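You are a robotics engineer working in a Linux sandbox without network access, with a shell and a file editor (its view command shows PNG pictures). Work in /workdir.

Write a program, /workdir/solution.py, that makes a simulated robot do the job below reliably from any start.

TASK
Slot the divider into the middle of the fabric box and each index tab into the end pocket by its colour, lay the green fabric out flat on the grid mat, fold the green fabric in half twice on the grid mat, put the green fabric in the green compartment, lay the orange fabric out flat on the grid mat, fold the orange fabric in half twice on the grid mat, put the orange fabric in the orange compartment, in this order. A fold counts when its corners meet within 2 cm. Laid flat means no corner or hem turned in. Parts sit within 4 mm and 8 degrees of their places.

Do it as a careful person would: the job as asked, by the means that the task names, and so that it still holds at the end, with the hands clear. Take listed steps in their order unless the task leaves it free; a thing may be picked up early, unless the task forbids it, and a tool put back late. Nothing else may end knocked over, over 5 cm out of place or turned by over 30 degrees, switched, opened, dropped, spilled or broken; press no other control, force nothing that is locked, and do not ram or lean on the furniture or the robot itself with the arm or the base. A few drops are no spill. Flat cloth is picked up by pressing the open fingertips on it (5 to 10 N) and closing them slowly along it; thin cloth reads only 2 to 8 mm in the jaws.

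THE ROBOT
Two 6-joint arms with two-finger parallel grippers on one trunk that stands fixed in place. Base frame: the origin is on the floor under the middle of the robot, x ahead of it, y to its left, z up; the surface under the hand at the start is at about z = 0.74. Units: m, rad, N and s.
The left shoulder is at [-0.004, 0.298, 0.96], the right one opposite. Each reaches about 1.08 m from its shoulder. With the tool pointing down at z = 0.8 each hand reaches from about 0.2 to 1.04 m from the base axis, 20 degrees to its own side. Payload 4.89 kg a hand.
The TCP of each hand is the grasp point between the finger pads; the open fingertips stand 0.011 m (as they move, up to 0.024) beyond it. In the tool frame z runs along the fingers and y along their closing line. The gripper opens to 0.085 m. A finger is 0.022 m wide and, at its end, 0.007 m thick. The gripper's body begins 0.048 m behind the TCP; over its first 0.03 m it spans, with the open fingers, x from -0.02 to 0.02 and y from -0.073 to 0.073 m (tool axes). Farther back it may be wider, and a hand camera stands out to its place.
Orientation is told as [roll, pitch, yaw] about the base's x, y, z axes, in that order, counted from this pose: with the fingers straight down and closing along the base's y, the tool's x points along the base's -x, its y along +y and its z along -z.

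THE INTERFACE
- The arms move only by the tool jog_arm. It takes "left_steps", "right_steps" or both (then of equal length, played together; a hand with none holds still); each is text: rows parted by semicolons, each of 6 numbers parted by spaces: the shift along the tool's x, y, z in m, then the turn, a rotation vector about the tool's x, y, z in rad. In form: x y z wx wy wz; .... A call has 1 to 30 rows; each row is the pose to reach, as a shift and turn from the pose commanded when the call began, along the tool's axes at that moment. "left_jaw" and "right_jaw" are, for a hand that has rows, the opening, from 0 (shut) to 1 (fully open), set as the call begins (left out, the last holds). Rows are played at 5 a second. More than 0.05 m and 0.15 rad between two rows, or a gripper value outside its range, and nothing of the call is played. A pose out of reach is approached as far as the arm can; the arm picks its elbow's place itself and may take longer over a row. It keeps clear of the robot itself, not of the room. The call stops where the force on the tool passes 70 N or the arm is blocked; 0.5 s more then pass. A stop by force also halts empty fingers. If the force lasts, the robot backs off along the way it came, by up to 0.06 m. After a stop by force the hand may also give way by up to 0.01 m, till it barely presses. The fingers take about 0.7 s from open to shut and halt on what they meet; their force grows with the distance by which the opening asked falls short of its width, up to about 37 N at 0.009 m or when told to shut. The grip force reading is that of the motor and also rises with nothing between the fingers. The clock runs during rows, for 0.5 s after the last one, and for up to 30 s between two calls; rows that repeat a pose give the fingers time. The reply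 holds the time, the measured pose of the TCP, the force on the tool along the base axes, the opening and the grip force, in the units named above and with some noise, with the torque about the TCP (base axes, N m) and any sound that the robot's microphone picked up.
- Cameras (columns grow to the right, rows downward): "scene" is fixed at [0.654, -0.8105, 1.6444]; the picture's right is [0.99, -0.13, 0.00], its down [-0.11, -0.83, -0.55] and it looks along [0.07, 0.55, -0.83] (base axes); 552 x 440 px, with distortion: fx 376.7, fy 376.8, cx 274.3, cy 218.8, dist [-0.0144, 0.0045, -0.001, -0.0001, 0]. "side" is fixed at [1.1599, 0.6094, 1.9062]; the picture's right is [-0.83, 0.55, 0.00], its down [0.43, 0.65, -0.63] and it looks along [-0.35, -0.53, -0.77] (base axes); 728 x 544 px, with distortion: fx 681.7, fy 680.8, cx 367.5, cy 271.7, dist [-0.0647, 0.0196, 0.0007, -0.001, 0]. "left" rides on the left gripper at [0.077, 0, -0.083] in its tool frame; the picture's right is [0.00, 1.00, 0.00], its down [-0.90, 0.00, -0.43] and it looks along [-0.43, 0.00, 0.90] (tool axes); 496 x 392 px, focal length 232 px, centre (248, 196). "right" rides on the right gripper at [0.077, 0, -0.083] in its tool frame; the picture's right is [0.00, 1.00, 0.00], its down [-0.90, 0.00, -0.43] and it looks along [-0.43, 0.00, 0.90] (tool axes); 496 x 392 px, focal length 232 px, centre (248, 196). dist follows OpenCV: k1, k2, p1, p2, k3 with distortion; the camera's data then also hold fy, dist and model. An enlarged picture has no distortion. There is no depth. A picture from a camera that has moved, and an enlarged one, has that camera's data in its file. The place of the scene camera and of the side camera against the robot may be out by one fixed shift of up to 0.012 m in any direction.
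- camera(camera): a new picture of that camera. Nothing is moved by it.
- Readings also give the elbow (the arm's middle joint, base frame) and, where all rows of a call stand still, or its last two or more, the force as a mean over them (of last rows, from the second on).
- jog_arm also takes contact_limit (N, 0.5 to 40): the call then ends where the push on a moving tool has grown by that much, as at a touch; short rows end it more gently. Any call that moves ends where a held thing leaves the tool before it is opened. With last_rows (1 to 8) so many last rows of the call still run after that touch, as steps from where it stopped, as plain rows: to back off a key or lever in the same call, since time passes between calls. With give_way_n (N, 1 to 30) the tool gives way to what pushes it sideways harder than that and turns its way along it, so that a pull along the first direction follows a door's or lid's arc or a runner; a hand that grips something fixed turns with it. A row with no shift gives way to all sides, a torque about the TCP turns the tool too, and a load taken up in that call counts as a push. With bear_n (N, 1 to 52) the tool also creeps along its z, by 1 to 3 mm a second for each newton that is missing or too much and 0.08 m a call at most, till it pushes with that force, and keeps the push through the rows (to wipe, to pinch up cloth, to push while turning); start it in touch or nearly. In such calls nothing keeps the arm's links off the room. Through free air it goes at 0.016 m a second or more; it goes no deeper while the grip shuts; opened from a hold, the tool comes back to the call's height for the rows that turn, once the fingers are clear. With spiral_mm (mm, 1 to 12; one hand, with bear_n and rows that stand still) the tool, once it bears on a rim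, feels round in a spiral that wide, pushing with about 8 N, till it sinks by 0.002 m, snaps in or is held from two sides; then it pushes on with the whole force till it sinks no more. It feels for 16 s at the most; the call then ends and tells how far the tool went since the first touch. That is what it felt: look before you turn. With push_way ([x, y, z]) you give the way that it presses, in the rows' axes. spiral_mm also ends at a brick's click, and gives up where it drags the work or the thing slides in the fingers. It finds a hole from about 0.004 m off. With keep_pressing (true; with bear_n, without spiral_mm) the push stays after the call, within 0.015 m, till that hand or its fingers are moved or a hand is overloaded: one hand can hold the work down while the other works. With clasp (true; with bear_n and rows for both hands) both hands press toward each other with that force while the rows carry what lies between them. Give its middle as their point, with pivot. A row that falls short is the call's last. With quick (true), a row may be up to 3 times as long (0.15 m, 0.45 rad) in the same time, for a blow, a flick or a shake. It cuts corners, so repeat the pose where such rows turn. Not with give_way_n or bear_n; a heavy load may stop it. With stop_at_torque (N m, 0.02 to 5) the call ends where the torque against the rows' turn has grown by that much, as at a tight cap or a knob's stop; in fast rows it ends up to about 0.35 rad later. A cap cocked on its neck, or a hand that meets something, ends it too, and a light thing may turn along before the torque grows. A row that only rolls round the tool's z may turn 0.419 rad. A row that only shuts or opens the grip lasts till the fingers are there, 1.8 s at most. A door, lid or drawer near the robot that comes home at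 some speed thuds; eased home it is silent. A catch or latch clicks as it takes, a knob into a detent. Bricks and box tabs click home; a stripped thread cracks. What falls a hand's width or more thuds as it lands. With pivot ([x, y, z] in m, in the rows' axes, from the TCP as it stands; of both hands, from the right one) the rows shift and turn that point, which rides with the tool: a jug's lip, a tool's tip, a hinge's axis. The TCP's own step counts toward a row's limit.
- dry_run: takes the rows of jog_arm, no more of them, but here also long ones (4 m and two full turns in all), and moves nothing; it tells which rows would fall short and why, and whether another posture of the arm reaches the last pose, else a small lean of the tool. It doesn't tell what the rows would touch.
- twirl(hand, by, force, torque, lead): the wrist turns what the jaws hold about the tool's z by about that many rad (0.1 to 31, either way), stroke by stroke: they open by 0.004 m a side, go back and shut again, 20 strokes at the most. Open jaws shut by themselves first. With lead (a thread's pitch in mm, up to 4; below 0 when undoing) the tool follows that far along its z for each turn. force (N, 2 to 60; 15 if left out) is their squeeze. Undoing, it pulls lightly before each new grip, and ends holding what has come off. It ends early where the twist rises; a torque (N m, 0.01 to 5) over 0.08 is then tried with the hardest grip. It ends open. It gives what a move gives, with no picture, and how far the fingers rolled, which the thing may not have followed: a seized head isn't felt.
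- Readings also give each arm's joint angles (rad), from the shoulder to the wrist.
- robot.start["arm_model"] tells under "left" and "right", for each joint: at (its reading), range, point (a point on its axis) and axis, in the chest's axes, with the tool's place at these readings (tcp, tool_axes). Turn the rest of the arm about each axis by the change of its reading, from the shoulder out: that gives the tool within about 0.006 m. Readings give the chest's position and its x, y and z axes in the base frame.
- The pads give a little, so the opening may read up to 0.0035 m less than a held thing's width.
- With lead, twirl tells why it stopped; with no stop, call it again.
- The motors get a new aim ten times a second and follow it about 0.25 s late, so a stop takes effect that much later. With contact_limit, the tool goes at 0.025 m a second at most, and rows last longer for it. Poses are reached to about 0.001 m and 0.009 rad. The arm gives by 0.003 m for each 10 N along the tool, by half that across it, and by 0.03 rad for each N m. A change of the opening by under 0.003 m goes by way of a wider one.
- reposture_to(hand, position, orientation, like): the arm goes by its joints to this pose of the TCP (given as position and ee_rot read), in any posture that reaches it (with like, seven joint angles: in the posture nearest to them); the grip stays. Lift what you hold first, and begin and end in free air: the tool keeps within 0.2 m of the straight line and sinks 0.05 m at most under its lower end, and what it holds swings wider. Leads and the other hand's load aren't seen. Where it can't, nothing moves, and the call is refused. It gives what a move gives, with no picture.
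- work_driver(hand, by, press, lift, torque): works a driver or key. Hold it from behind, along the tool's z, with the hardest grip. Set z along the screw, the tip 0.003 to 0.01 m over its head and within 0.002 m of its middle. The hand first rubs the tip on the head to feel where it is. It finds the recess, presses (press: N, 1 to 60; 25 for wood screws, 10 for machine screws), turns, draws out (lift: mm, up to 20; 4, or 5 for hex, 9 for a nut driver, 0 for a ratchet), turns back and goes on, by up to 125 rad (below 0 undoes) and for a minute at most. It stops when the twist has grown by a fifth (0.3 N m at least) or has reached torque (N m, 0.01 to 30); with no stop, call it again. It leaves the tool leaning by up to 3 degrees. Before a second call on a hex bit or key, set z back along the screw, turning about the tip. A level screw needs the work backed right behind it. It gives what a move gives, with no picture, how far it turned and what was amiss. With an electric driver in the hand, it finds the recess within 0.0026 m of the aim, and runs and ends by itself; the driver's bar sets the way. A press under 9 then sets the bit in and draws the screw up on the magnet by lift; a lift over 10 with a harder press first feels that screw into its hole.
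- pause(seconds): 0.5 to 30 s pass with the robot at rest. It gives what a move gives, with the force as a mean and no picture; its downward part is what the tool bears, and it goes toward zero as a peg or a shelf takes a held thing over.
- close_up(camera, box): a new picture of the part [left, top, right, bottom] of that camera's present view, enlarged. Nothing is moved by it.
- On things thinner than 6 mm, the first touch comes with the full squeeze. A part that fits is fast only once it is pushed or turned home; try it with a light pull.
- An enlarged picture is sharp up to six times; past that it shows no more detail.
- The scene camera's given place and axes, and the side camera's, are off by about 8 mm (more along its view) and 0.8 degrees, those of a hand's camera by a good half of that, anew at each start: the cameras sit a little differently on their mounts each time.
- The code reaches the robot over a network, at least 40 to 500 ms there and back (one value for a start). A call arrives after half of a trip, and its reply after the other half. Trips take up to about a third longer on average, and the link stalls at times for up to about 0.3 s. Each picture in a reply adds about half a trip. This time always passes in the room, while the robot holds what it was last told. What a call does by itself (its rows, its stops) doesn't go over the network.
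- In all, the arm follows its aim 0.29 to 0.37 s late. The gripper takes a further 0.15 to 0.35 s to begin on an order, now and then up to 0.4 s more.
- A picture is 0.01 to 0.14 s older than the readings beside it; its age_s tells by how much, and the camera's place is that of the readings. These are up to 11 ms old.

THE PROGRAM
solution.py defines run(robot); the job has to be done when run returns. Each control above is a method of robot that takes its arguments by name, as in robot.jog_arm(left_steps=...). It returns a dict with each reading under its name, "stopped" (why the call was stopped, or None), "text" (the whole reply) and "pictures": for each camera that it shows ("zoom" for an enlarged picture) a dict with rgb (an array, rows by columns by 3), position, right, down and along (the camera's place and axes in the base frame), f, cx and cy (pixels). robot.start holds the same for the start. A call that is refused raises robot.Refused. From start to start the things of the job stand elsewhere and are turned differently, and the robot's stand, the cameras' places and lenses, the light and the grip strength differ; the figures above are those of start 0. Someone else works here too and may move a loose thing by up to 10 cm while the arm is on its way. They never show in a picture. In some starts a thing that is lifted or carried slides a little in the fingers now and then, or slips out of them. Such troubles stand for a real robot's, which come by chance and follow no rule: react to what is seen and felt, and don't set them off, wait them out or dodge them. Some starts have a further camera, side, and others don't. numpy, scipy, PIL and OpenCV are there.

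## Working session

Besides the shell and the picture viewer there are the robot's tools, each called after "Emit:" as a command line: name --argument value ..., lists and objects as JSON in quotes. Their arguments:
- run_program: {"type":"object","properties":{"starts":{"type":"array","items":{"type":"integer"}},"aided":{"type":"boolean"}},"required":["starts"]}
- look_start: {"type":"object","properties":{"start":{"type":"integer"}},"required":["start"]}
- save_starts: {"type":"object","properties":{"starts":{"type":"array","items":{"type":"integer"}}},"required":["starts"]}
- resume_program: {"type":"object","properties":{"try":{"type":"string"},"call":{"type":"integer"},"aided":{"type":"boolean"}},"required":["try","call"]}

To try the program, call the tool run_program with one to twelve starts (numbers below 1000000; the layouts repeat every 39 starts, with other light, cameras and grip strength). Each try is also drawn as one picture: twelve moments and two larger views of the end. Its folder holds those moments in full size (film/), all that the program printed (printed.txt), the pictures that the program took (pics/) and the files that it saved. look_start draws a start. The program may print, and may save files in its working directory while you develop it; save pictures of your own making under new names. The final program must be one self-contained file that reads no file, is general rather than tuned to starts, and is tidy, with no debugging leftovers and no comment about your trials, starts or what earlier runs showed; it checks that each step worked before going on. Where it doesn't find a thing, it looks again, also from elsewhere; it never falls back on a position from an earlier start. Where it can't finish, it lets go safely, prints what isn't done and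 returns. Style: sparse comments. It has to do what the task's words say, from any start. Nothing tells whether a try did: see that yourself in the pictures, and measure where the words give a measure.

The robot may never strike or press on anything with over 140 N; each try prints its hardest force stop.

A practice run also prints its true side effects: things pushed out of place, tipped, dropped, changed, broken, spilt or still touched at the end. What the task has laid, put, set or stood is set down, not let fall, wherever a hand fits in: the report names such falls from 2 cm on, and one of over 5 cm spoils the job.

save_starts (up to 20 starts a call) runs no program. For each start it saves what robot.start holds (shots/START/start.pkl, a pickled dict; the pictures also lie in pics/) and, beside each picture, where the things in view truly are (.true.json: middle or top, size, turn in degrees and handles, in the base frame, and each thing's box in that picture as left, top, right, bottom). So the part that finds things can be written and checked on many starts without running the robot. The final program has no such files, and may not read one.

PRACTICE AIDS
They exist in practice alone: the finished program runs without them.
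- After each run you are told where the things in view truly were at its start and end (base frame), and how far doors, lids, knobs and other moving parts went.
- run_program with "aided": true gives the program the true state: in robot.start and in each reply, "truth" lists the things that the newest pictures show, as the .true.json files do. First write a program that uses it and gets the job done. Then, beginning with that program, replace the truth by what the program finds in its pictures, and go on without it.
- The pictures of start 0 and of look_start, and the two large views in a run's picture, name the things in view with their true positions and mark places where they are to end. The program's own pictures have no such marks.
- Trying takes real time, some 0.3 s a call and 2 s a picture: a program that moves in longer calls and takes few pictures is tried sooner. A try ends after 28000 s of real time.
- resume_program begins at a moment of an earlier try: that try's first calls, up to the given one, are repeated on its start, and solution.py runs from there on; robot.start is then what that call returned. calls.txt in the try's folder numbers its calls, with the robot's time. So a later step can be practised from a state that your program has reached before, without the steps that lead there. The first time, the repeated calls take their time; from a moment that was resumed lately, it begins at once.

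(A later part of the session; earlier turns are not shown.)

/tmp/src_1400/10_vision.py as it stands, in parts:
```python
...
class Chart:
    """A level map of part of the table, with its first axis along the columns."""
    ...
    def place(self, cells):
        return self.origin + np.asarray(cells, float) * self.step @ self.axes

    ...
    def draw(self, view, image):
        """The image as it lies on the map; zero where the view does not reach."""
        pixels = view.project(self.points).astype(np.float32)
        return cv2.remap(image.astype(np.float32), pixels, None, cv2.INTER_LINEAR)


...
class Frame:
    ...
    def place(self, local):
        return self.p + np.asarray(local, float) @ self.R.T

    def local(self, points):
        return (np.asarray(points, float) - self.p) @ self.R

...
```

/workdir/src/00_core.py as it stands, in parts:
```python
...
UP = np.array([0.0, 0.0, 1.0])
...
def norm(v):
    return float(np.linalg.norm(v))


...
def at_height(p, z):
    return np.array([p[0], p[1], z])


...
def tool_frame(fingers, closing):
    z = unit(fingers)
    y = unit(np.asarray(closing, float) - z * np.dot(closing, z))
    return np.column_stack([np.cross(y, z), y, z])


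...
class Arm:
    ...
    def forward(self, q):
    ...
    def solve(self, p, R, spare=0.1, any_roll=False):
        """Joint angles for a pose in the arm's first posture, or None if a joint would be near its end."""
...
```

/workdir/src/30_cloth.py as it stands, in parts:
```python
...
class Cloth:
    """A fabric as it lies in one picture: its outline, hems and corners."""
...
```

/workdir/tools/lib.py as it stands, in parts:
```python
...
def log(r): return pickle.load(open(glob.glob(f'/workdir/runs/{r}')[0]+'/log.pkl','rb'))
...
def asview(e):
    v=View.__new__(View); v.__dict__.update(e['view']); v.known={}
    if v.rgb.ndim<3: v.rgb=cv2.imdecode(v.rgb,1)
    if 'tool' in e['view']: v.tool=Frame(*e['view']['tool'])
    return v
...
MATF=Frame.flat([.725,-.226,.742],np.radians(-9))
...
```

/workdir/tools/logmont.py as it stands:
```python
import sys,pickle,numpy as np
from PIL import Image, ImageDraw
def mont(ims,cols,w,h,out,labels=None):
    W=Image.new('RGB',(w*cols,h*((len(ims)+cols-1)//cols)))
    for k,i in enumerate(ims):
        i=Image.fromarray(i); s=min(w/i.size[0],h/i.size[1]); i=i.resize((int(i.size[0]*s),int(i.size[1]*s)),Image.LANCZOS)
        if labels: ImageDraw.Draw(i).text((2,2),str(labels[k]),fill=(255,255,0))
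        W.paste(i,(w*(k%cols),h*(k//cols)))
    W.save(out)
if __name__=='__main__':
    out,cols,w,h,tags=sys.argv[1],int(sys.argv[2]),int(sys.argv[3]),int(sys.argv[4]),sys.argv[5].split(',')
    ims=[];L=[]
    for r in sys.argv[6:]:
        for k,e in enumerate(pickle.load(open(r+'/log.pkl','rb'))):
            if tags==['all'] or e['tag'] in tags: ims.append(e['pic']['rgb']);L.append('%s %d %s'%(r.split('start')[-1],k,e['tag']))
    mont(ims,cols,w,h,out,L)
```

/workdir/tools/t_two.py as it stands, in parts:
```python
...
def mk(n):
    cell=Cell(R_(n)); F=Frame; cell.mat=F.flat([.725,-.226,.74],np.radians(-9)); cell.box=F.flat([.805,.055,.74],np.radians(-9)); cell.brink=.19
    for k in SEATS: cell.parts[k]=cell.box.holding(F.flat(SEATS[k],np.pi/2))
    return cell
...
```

View /workdir/view/b.png

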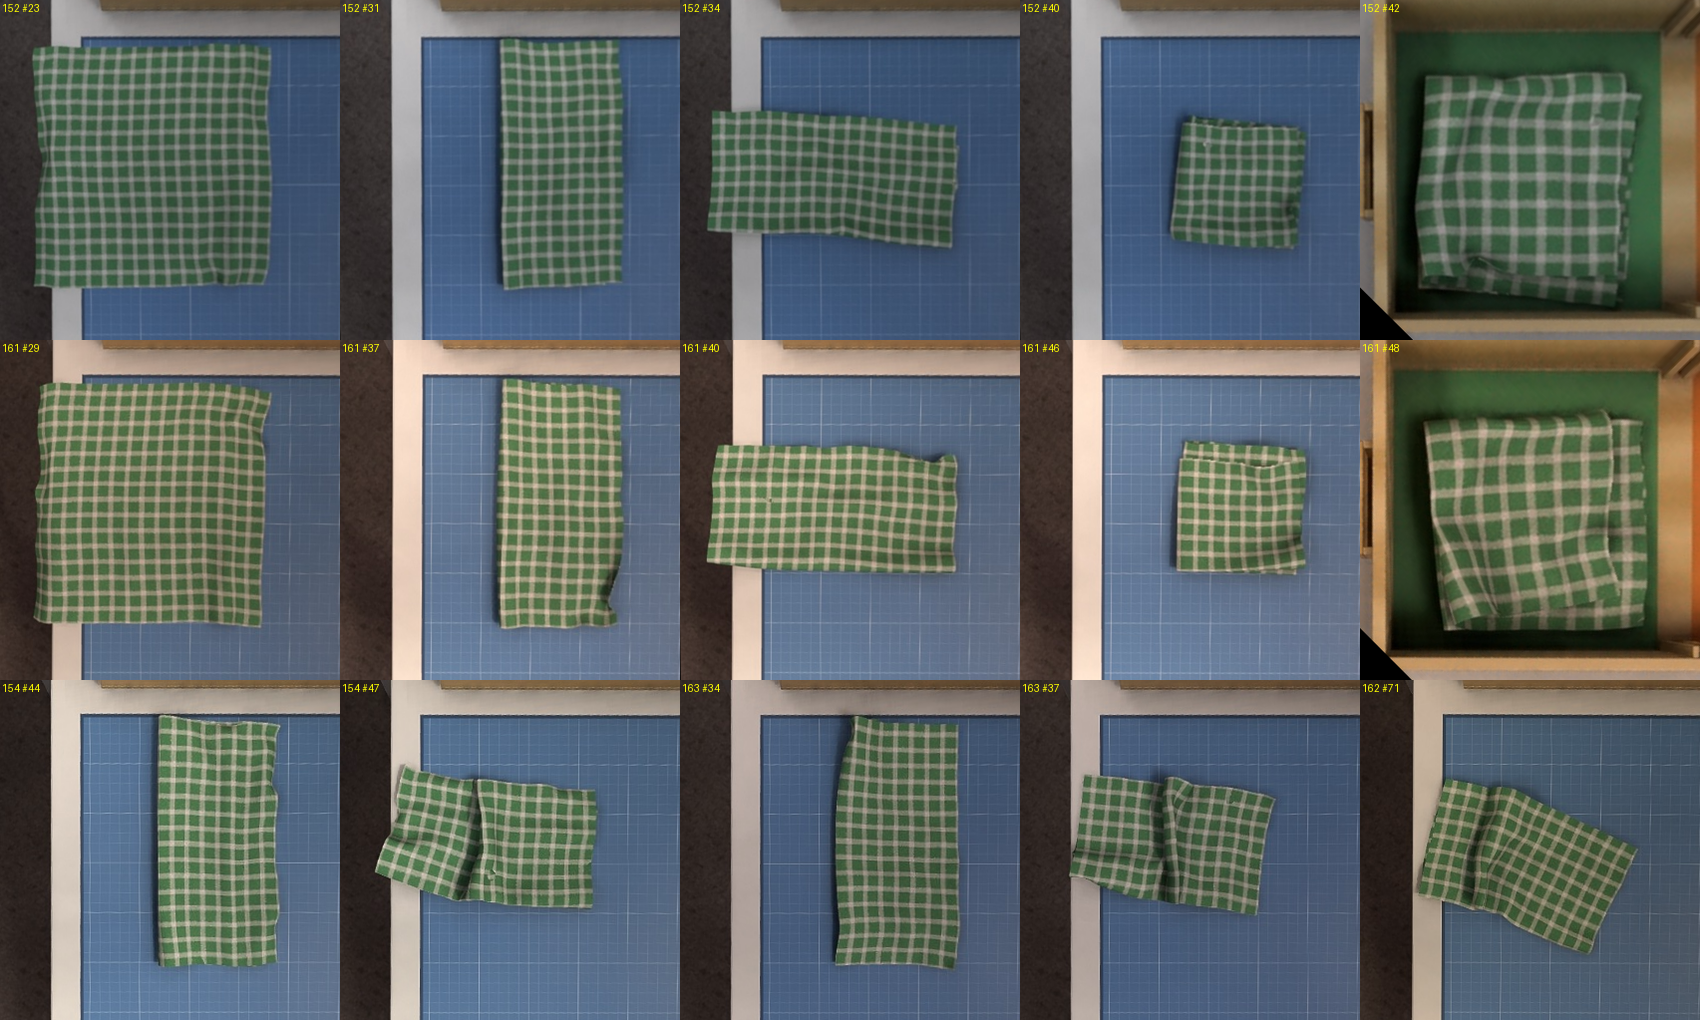

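View /workdir/view/a.png

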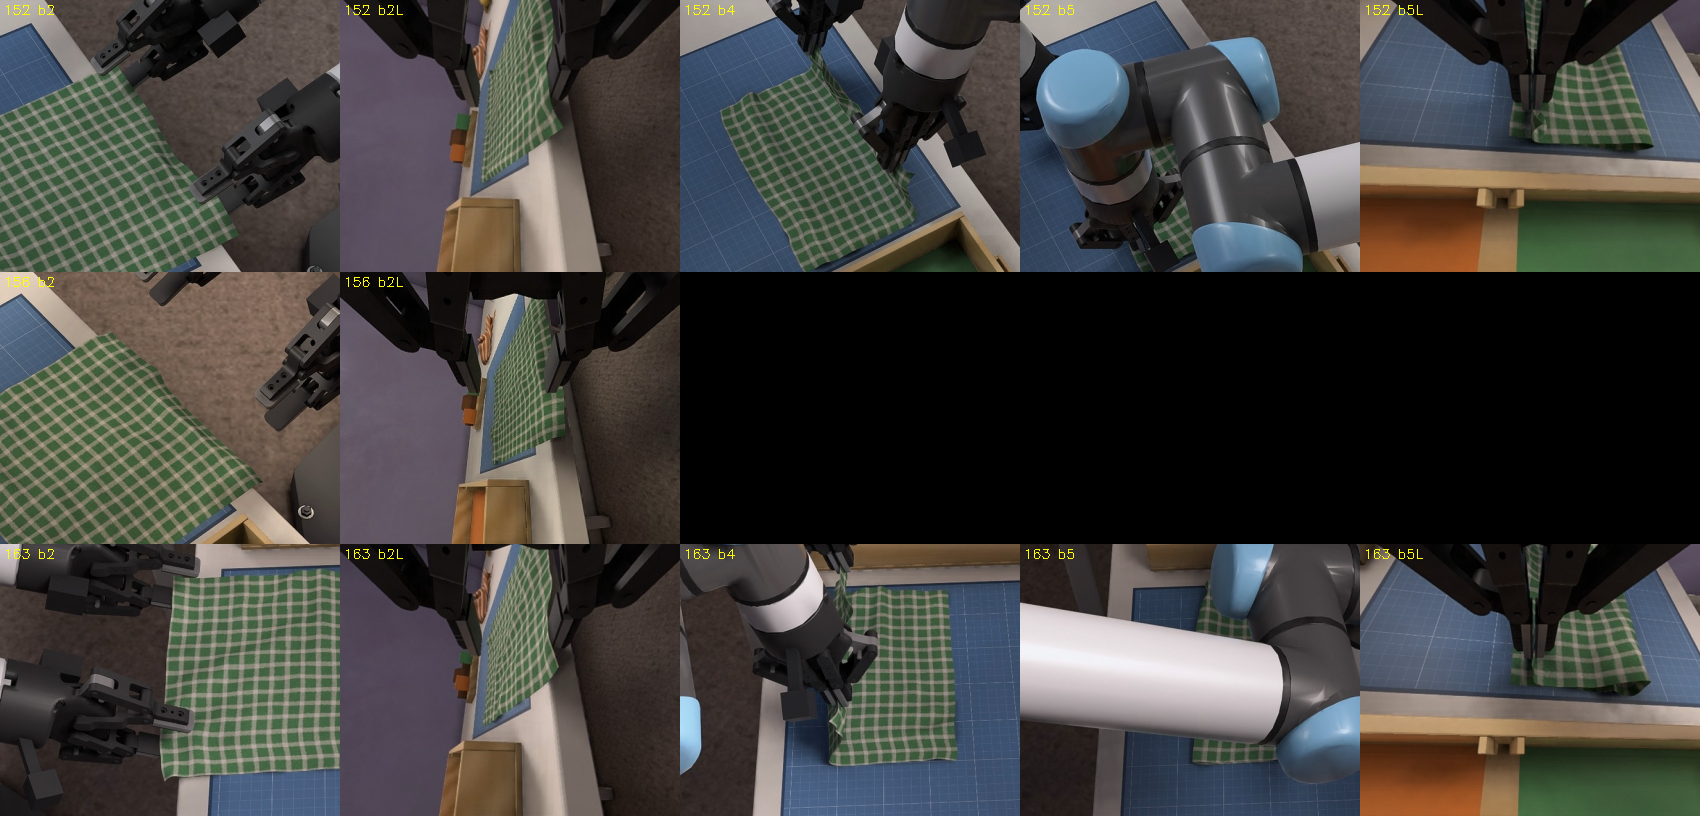

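```bash
cd /workdir/tools && cat > t_blk.py <<'EOF'
from t_two import *
np.set_printoptions(precision=3,suppress=True,linewidth=200)
for n in (152,156,157,160,162):
    L=log('030_start%d'%n)
    for e in [e for e in L if e['tag']=='b2'][:3]:
        r=e['read']; print(n,e['info']['folds'],MATF.local(r['right_position']),np.array(r['right_joint angles']),MATF.local(r['left_position']),np.array(r['left_joint angles']))
c=mk(0); print(c.body.arms['right'].limits.T)
for hand,side,v in (('right',-1,-.045),('left',1,.135),('right',-1,.04)):
  a=c.body.arms[hand]; way=c.mat.R[:,0]
  for lean in (1.2,1.11,1.0,.9):
    R = tool_frame(way * np.sin(lean) - UP * np.cos(lean), side * (way * np.cos(lean) + UP * np.sin(lean)))
    print(hand,v,lean,*[a.solve(c.mat.place([-.193+s,v,z])+side*R[:,1]*.025-.021*R[:,2],R,-.2)[1:5] for s,z in ((-.047,.05),(-.042,-.03),(-.028,-.025),(0,-.03))])
EOF
python t_blk.py
```

```text
152 0 [-0.201 -0.049  0.03 ] [ 0.283  1.068  0.     2.402  4.534  1.963 -1.361] [-0.203  0.131  0.031] [ 0.782  1.1    0.     1.836  4.063  2.145 -1.318]
152 1 [-0.205  0.043  0.031] [ 0.55   1.08   0.     2.187  4.362  2.241 -1.262] [-0.276  0.307  0.307] [0.346 0.086 0.    1.723 1.803 1.574 0.347]
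156 0 [-0.247 -0.045  0.079] [ 0.389  0.949  0.     2.517  4.533  2.079 -1.312] [-0.246  0.134  0.06 ] [ 0.827  1.012  0.     1.958  4.088  2.182 -1.299]
156 0 [-0.248 -0.046  0.081] [ 0.384  0.949  0.     2.524  4.548  2.066 -1.314] [-0.246  0.133  0.061] [ 0.827  1.007  0.     1.96   4.082  2.175 -1.299]
156 0 [-0.247 -0.047  0.081] [ 0.38   0.949  0.     2.524  4.545  2.066 -1.314] [-0.247  0.134  0.061] [ 0.826  1.011  0.     1.963  4.098  2.171 -1.302]
157 0 [-0.249 -0.044  0.08 ] [ 0.393  0.946  0.     2.522  4.534  2.072 -1.307] [-0.247  0.138  0.059] [ 0.824  1.009  0.     1.967  4.086  2.18  -1.297]
157 0 [-0.201 -0.043  0.032] [ 0.307  1.087  0.     2.379  4.561  1.991 -1.36 ] [-0.204  0.138  0.031] [ 0.771  1.096  0.     1.852  4.077  2.138 -1.321]
160 0 [-0.248 -0.046  0.08 ] [ 0.398  0.949  0.     2.517  4.531  2.093 -1.304] [-0.245  0.135  0.059] [ 0.817  1.016  0.     1.963  4.107  2.155 -1.316]
160 0 [-0.249 -0.047  0.08 ] [ 0.401  0.949  0.     2.513  4.526  2.105 -1.302] [-0.243  0.135  0.06 ] [ 0.819  1.014  0.     1.958  4.102  2.159 -1.312]
160 0 [-0.201 -0.047  0.031] [ 0.309  1.089  0.     2.377  4.559  2.012 -1.353] [-0.202  0.133  0.031] [ 0.768  1.096  0.     1.847  4.081  2.112 -1.337]
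162 0 [-0.247 -0.042  0.077] [ 0.398  0.955  0.     2.508  4.533  2.08  -1.309] [-0.244  0.136  0.059] [ 0.817  1.011  0.     1.962  4.089  2.162 -1.306]
162 0 [-0.2   -0.044  0.017] [ 0.311  1.131  0.     2.353  4.575  2.004 -1.358] [-0.199  0.135  0.016] [ 0.764  1.129  0.     1.827  4.086  2.114 -1.332]
162 0 [-0.201 -0.042  0.026] [ 0.337  1.119  0.     2.346  4.571  2.056 -1.344] [-0.2    0.138  0.024] [ 0.754  1.112  0.     1.848  4.1    2.093 -1.347]
[[-2.967 -1.658  0.035 -1.152 -2.967 -3.054]
 [ 2.967  1.955  2.862  4.765  2.967  3.054]]
right -0.045 1.2 [1.02  2.497 4.659 2.083] [1.277 2.357 4.778 2.074] [1.249 2.348 4.748 2.05 ] [1.24  2.301 4.7   2.007]
right -0.045 1.11 [0.928 2.534 4.51  2.042] [1.203 2.405 4.659 2.034] [1.175 2.394 4.626 2.012] [1.166 2.344 4.576 1.973]
right -0.045 1.0 [0.805 2.563 4.308 1.987] [1.104 2.452 4.497 1.98 ] [1.075 2.438 4.46  1.962] [1.069 2.385 4.41  1.928]
right -0.045 0.9 [0.691 2.575 4.109 1.935] [1.008 2.482 4.334 1.929] [0.979 2.465 4.294 1.914] [0.977 2.41  4.245 1.886]
left 0.135 1.2 [0.961 1.984 4.052 2.195] [1.161 1.882 4.153 2.189] [1.152 1.864 4.132 2.173] [1.172 1.804 4.101 2.142]
left 0.135 1.11 [0.895 2.01  3.914 2.154] [1.098 1.92  4.029 2.149] [1.089 1.9   4.006 2.134] [1.111 1.839 3.978 2.106]
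left 0.135 1.0 [0.819 2.027 3.741 2.099] [1.022 1.952 3.872 2.094] [1.015 1.93  3.848 2.081] [1.039 1.868 3.821 2.056]
left 0.135 0.9 [0.757 2.028 3.583 2.044] [0.959 1.967 3.725 2.04 ] [0.953 1.943 3.701 2.029] [0.98  1.88  3.675 2.007]
right 0.04 1.2 [0.943 2.324 4.339 2.282] [1.183 2.206 4.465 2.274] [1.165 2.197 4.449 2.249] [1.173 2.151 4.428 2.204]
right 0.04 1.11 [0.859 2.36  4.192 2.23 ] [1.11  2.253 4.341 2.222] [1.093 2.242 4.323 2.2  ] [1.102 2.195 4.303 2.159]
right 0.04 1.0 [0.756 2.387 4.006 2.16 ] [1.019 2.297 4.183 2.153] [1.001 2.284 4.162 2.134] [1.013 2.234 4.143 2.098]
right 0.04 0.9 [0.666 2.397 3.834 2.093] [0.935 2.324 4.033 2.087] [0.918 2.308 4.009 2.07 ] [0.933 2.257 3.99  2.039]
```

```bash
cd /workdir/tools && cat > t_blk2.py <<'EOF'
from t_two import *
np.set_printoptions(precision=3,suppress=True,linewidth=200)
c=mk(0); a=c.body.arms['right']; way=c.mat.R[:,0]
def seg(p,A,B):
    t=np.clip((p-A)@(B-A)/norm(B-A)**2,0,1); return norm(p-A-t*(B-A))
def info(q):
    p,R,P,A=a.forward(q); n=A[1]; fl=lambda x:x-n*(x@n); w=p-a.hand_length*R[:,2]
    return 'w2 %s w3 %s up %.3f %.3f fore %.3f cam %.3f'%(P[4],w,seg(fl(P[4]),fl(P[1]),fl(P[2])),seg(fl(w),fl(P[1]),fl(P[2])),seg(p-.13*R[:,2],P[2],P[3]),seg(p+R@[.077,0,-.088],P[2],P[3]))
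for n in (156,157,160,162):
    for e in [e for e in log('030_start%d'%n) if e['tag']=='b2'][:4]:
        r=e['read']; print(n,MATF.local(r['right_position']),info(np.array(r['right_joint angles'])[[0,1,3,4,5,6]]))
for v in (-.045,.04):
  for lean in (1.2,1.11,1.0,.9)[v<0:4 if v<0 else 1]:
    R = tool_frame(way * np.sin(lean) - UP * np.cos(lean), -(way * np.cos(lean) + UP * np.sin(lean)))
    for s,z in ((-.047,.05),(-.042,-.03),(-.028,-.025),(0,-.03)):
        print(v,lean,s,z,info(a.solve(c.mat.place([-.193+s,v,z])-R[:,1]*.025-.021*R[:,2],R,-.2)))
EOF
python t_blk2.py; grep -E "clamp|OFF" ../runs/030_start162/notes.txt | cut -c1-80 | tail -22
```

```text
156 [-0.247 -0.045  0.079] w2 [ 0.213 -0.212  0.836] w3 [ 0.258 -0.194  0.924] up 0.229 0.186 fore 0.135 cam 0.112
156 [-0.248 -0.046  0.081] w2 [ 0.212 -0.214  0.837] w3 [ 0.256 -0.196  0.925] up 0.227 0.183 fore 0.135 cam 0.113
156 [-0.247 -0.047  0.081] w2 [ 0.212 -0.215  0.837] w3 [ 0.257 -0.197  0.925] up 0.227 0.183 fore 0.136 cam 0.113
157 [-0.249 -0.044  0.08 ] w2 [ 0.211 -0.212  0.837] w3 [ 0.255 -0.194  0.925] up 0.228 0.185 fore 0.136 cam 0.113
157 [-0.201 -0.043  0.032] w2 [ 0.259 -0.216  0.786] w3 [ 0.302 -0.203  0.875] up 0.271 0.213 fore 0.142 cam 0.121
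160 [-0.248 -0.046  0.08 ] w2 [ 0.211 -0.211  0.836] w3 [ 0.256 -0.192  0.924] up 0.229 0.186 fore 0.134 cam 0.110
160 [-0.249 -0.047  0.08 ] w2 [ 0.212 -0.21   0.836] w3 [ 0.257 -0.191  0.923] up 0.230 0.188 fore 0.133 cam 0.109
160 [-0.201 -0.047  0.031] w2 [ 0.259 -0.216  0.785] w3 [ 0.303 -0.202  0.874] up 0.271 0.214 fore 0.140 cam 0.119
162 [-0.247 -0.042  0.077] w2 [ 0.213 -0.21   0.834] w3 [ 0.258 -0.192  0.921] up 0.232 0.188 fore 0.135 cam 0.112
162 [-0.2   -0.044  0.017] w2 [ 0.26  -0.215  0.772] w3 [ 0.304 -0.201  0.86 ] up 0.278 0.217 fore 0.140 cam 0.119
162 [-0.201 -0.042  0.026] w2 [ 0.259 -0.208  0.774] w3 [ 0.301 -0.194  0.863] up 0.280 0.219 fore 0.135 cam 0.112
162 [-0.248 -0.038  0.077] w2 [ 0.212 -0.205  0.835] w3 [ 0.257 -0.185  0.922] up 0.234 0.193 fore 0.134 cam 0.110
-0.045 1.11 -0.047 0.05 w2 [ 0.213 -0.216  0.843] w3 [ 0.259 -0.198  0.929] up 0.224 0.184 fore 0.140 cam 0.118
-0.045 1.11 -0.042 -0.03 w2 [ 0.218 -0.216  0.763] w3 [ 0.264 -0.199  0.849] up 0.263 0.200 fore 0.131 cam 0.109
-0.045 1.11 -0.028 -0.025 w2 [ 0.231 -0.217  0.767] w3 [ 0.278 -0.201  0.854] up 0.266 0.205 fore 0.135 cam 0.114
-0.045 1.11 0 -0.03 w2 [ 0.259 -0.219  0.762] w3 [ 0.306 -0.205  0.849] up 0.280 0.219 fore 0.142 cam 0.123
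-0.045 1.0 -0.047 0.05 w2 [ 0.22  -0.22   0.872] w3 [ 0.276 -0.2    0.953] up 0.214 0.197 fore 0.157 cam 0.133
-0.045 1.0 -0.042 -0.03 w2 [ 0.225 -0.22   0.792] w3 [ 0.281 -0.201  0.873] up 0.249 0.204 fore 0.147 cam 0.126
-0.045 1.0 -0.028 -0.025 w2 [ 0.239 -0.221  0.797] w3 [ 0.294 -0.203  0.878] up 0.253 0.210 fore 0.151 cam 0.130
-0.045 1.0 0 -0.03 w2 [ 0.266 -0.223  0.791] w3 [ 0.322 -0.208  0.873] up 0.269 0.225 fore 0.157 cam 0.137
-0.045 0.9 -0.047 0.05 w2 [ 0.229 -0.224  0.898] w3 [ 0.293 -0.203  0.973] up 0.210 0.214 fore 0.167 cam 0.141
-0.045 0.9 -0.042 -0.03 w2 [ 0.234 -0.224  0.818] w3 [ 0.298 -0.204  0.893] up 0.240 0.212 fore 0.160 cam 0.139
-0.045 0.9 -0.028 -0.025 w2 [ 0.248 -0.225  0.823] w3 [ 0.311 -0.206  0.898] up 0.245 0.220 fore 0.164 cam 0.142
-0.045 0.9 0 -0.03 w2 [ 0.276 -0.227  0.817] w3 [ 0.339 -0.21   0.893] up 0.262 0.236 fore 0.168 cam 0.147
0.04 1.2 -0.047 0.05 w2 [ 0.222 -0.14   0.821] w3 [ 0.261 -0.112  0.909] up 0.286 0.243 fore 0.127 cam 0.096
0.04 1.2 -0.042 -0.03 w2 [ 0.227 -0.14   0.741] w3 [ 0.266 -0.113  0.829] up 0.316 0.252 fore 0.120 cam 0.091
0.04 1.2 -0.028 -0.025 w2 [ 0.241 -0.141  0.745] w3 [ 0.28  -0.115  0.834] up 0.318 0.255 fore 0.124 cam 0.095
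0.04 1.2 0 -0.03 w2 [ 0.269 -0.142  0.739] w3 [ 0.307 -0.119  0.829] up 0.328 0.263 fore 0.130 cam 0.102
[141 274 #31] OFF left 0.0738 0.008 None
[141 274 #31] OFF right 0.0873 0.005 None
[144 280 #33] clamped stopped in row 25 (left hand): the force on the tool chang
[146 284 #33] OFF left 0.0327 0.010 None
[146 284 #33] OFF right 0.0449 0.008 None
[176 327 #43] clamp left 11.1 [ 1.2  -0.11]
[176 327 #43] clamp right 16.2 [ 1.17 -0.35]
[178 333 #43] OFF left 0.0746 0.008 None
[178 333 #43] OFF right 0.0910 0.029 None
[181 340 #45] clamped stopped in row 27 (left hand): the force on the tool chang
[183 344 #45] OFF left 0.0317 0.002 None
[183 344 #45] OFF right 0.0502 0.005 None
[189 352 #48] clamp left 11.9 [ 1.2  -0.14]
[189 352 #48] clamp right 15.7 [ 1.14 -0.35]
[191 358 #48] OFF left 0.0747 0.004 None
[191 358 #48] OFF right 0.0877 0.009 None
[195 363 #50] clamped None 0.0 0.0
[227 411 #60] clamp left 11.3 [ 1.2  -0.11]
[227 411 #60] clamp right 15.1 [ 1.14 -0.35]
[229 417 #60] OFF left 0.0734 0.005 None
[229 417 #60] OFF right 0.0851 0.003 None
[233 426 #62] clamped None 1.9 1.4
```

```bash
cd /workdir/tools && cat > s31.py <<'EOF'
from lib import *
# s31.py run starts : packet on the mat (turned like the stowed one) and stowed, per stow
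ims=[];lab=[];W=int(os.environ.get('W',300))
for n in sys.argv[2:]:
    L=log(sys.argv[1]+'_start'+n)
    for j,e in enumerate(L):
        if e['tag']=='look_in' and 'floor' in e:
            i=max(i for i in range(j) if L[i]['tag']=='survey')
            if os.environ.get('B') and not any(x['tag']=='b3' for x in L[i-7:i]): continue
            v=asview(L[i]); c=Cloth(v,e['colour'],MATF.place([-.04,.04,.002])).middle
            ch=Chart(at_height(c,.745),(.085,.085),.085/(W//2),np.radians(81)); ims.append(ch.draw(v,v.rgb).astype(np.uint8)[::-1]); lab.append(n)
            v=asview(e); ch=Chart(e['floor'][0]+.005*UP,(.085,.085),.085/(W//2),np.radians(-9)); ims.append(ch.draw(v,v.rgb).astype(np.uint8)[::-1]); lab.append('')
ims=[np.clip(i*(190/np.percentile(i,99)),0,255).astype(np.uint8) for i in ims]
mont(ims,int(os.environ.get('C',6)),W,W,'../view/a.png',lab)
EOF
B=1 W=320 python s31.py 029 140 141 142 143 144 145 146 147 148 149 150 151
```

```text
(no output)
```

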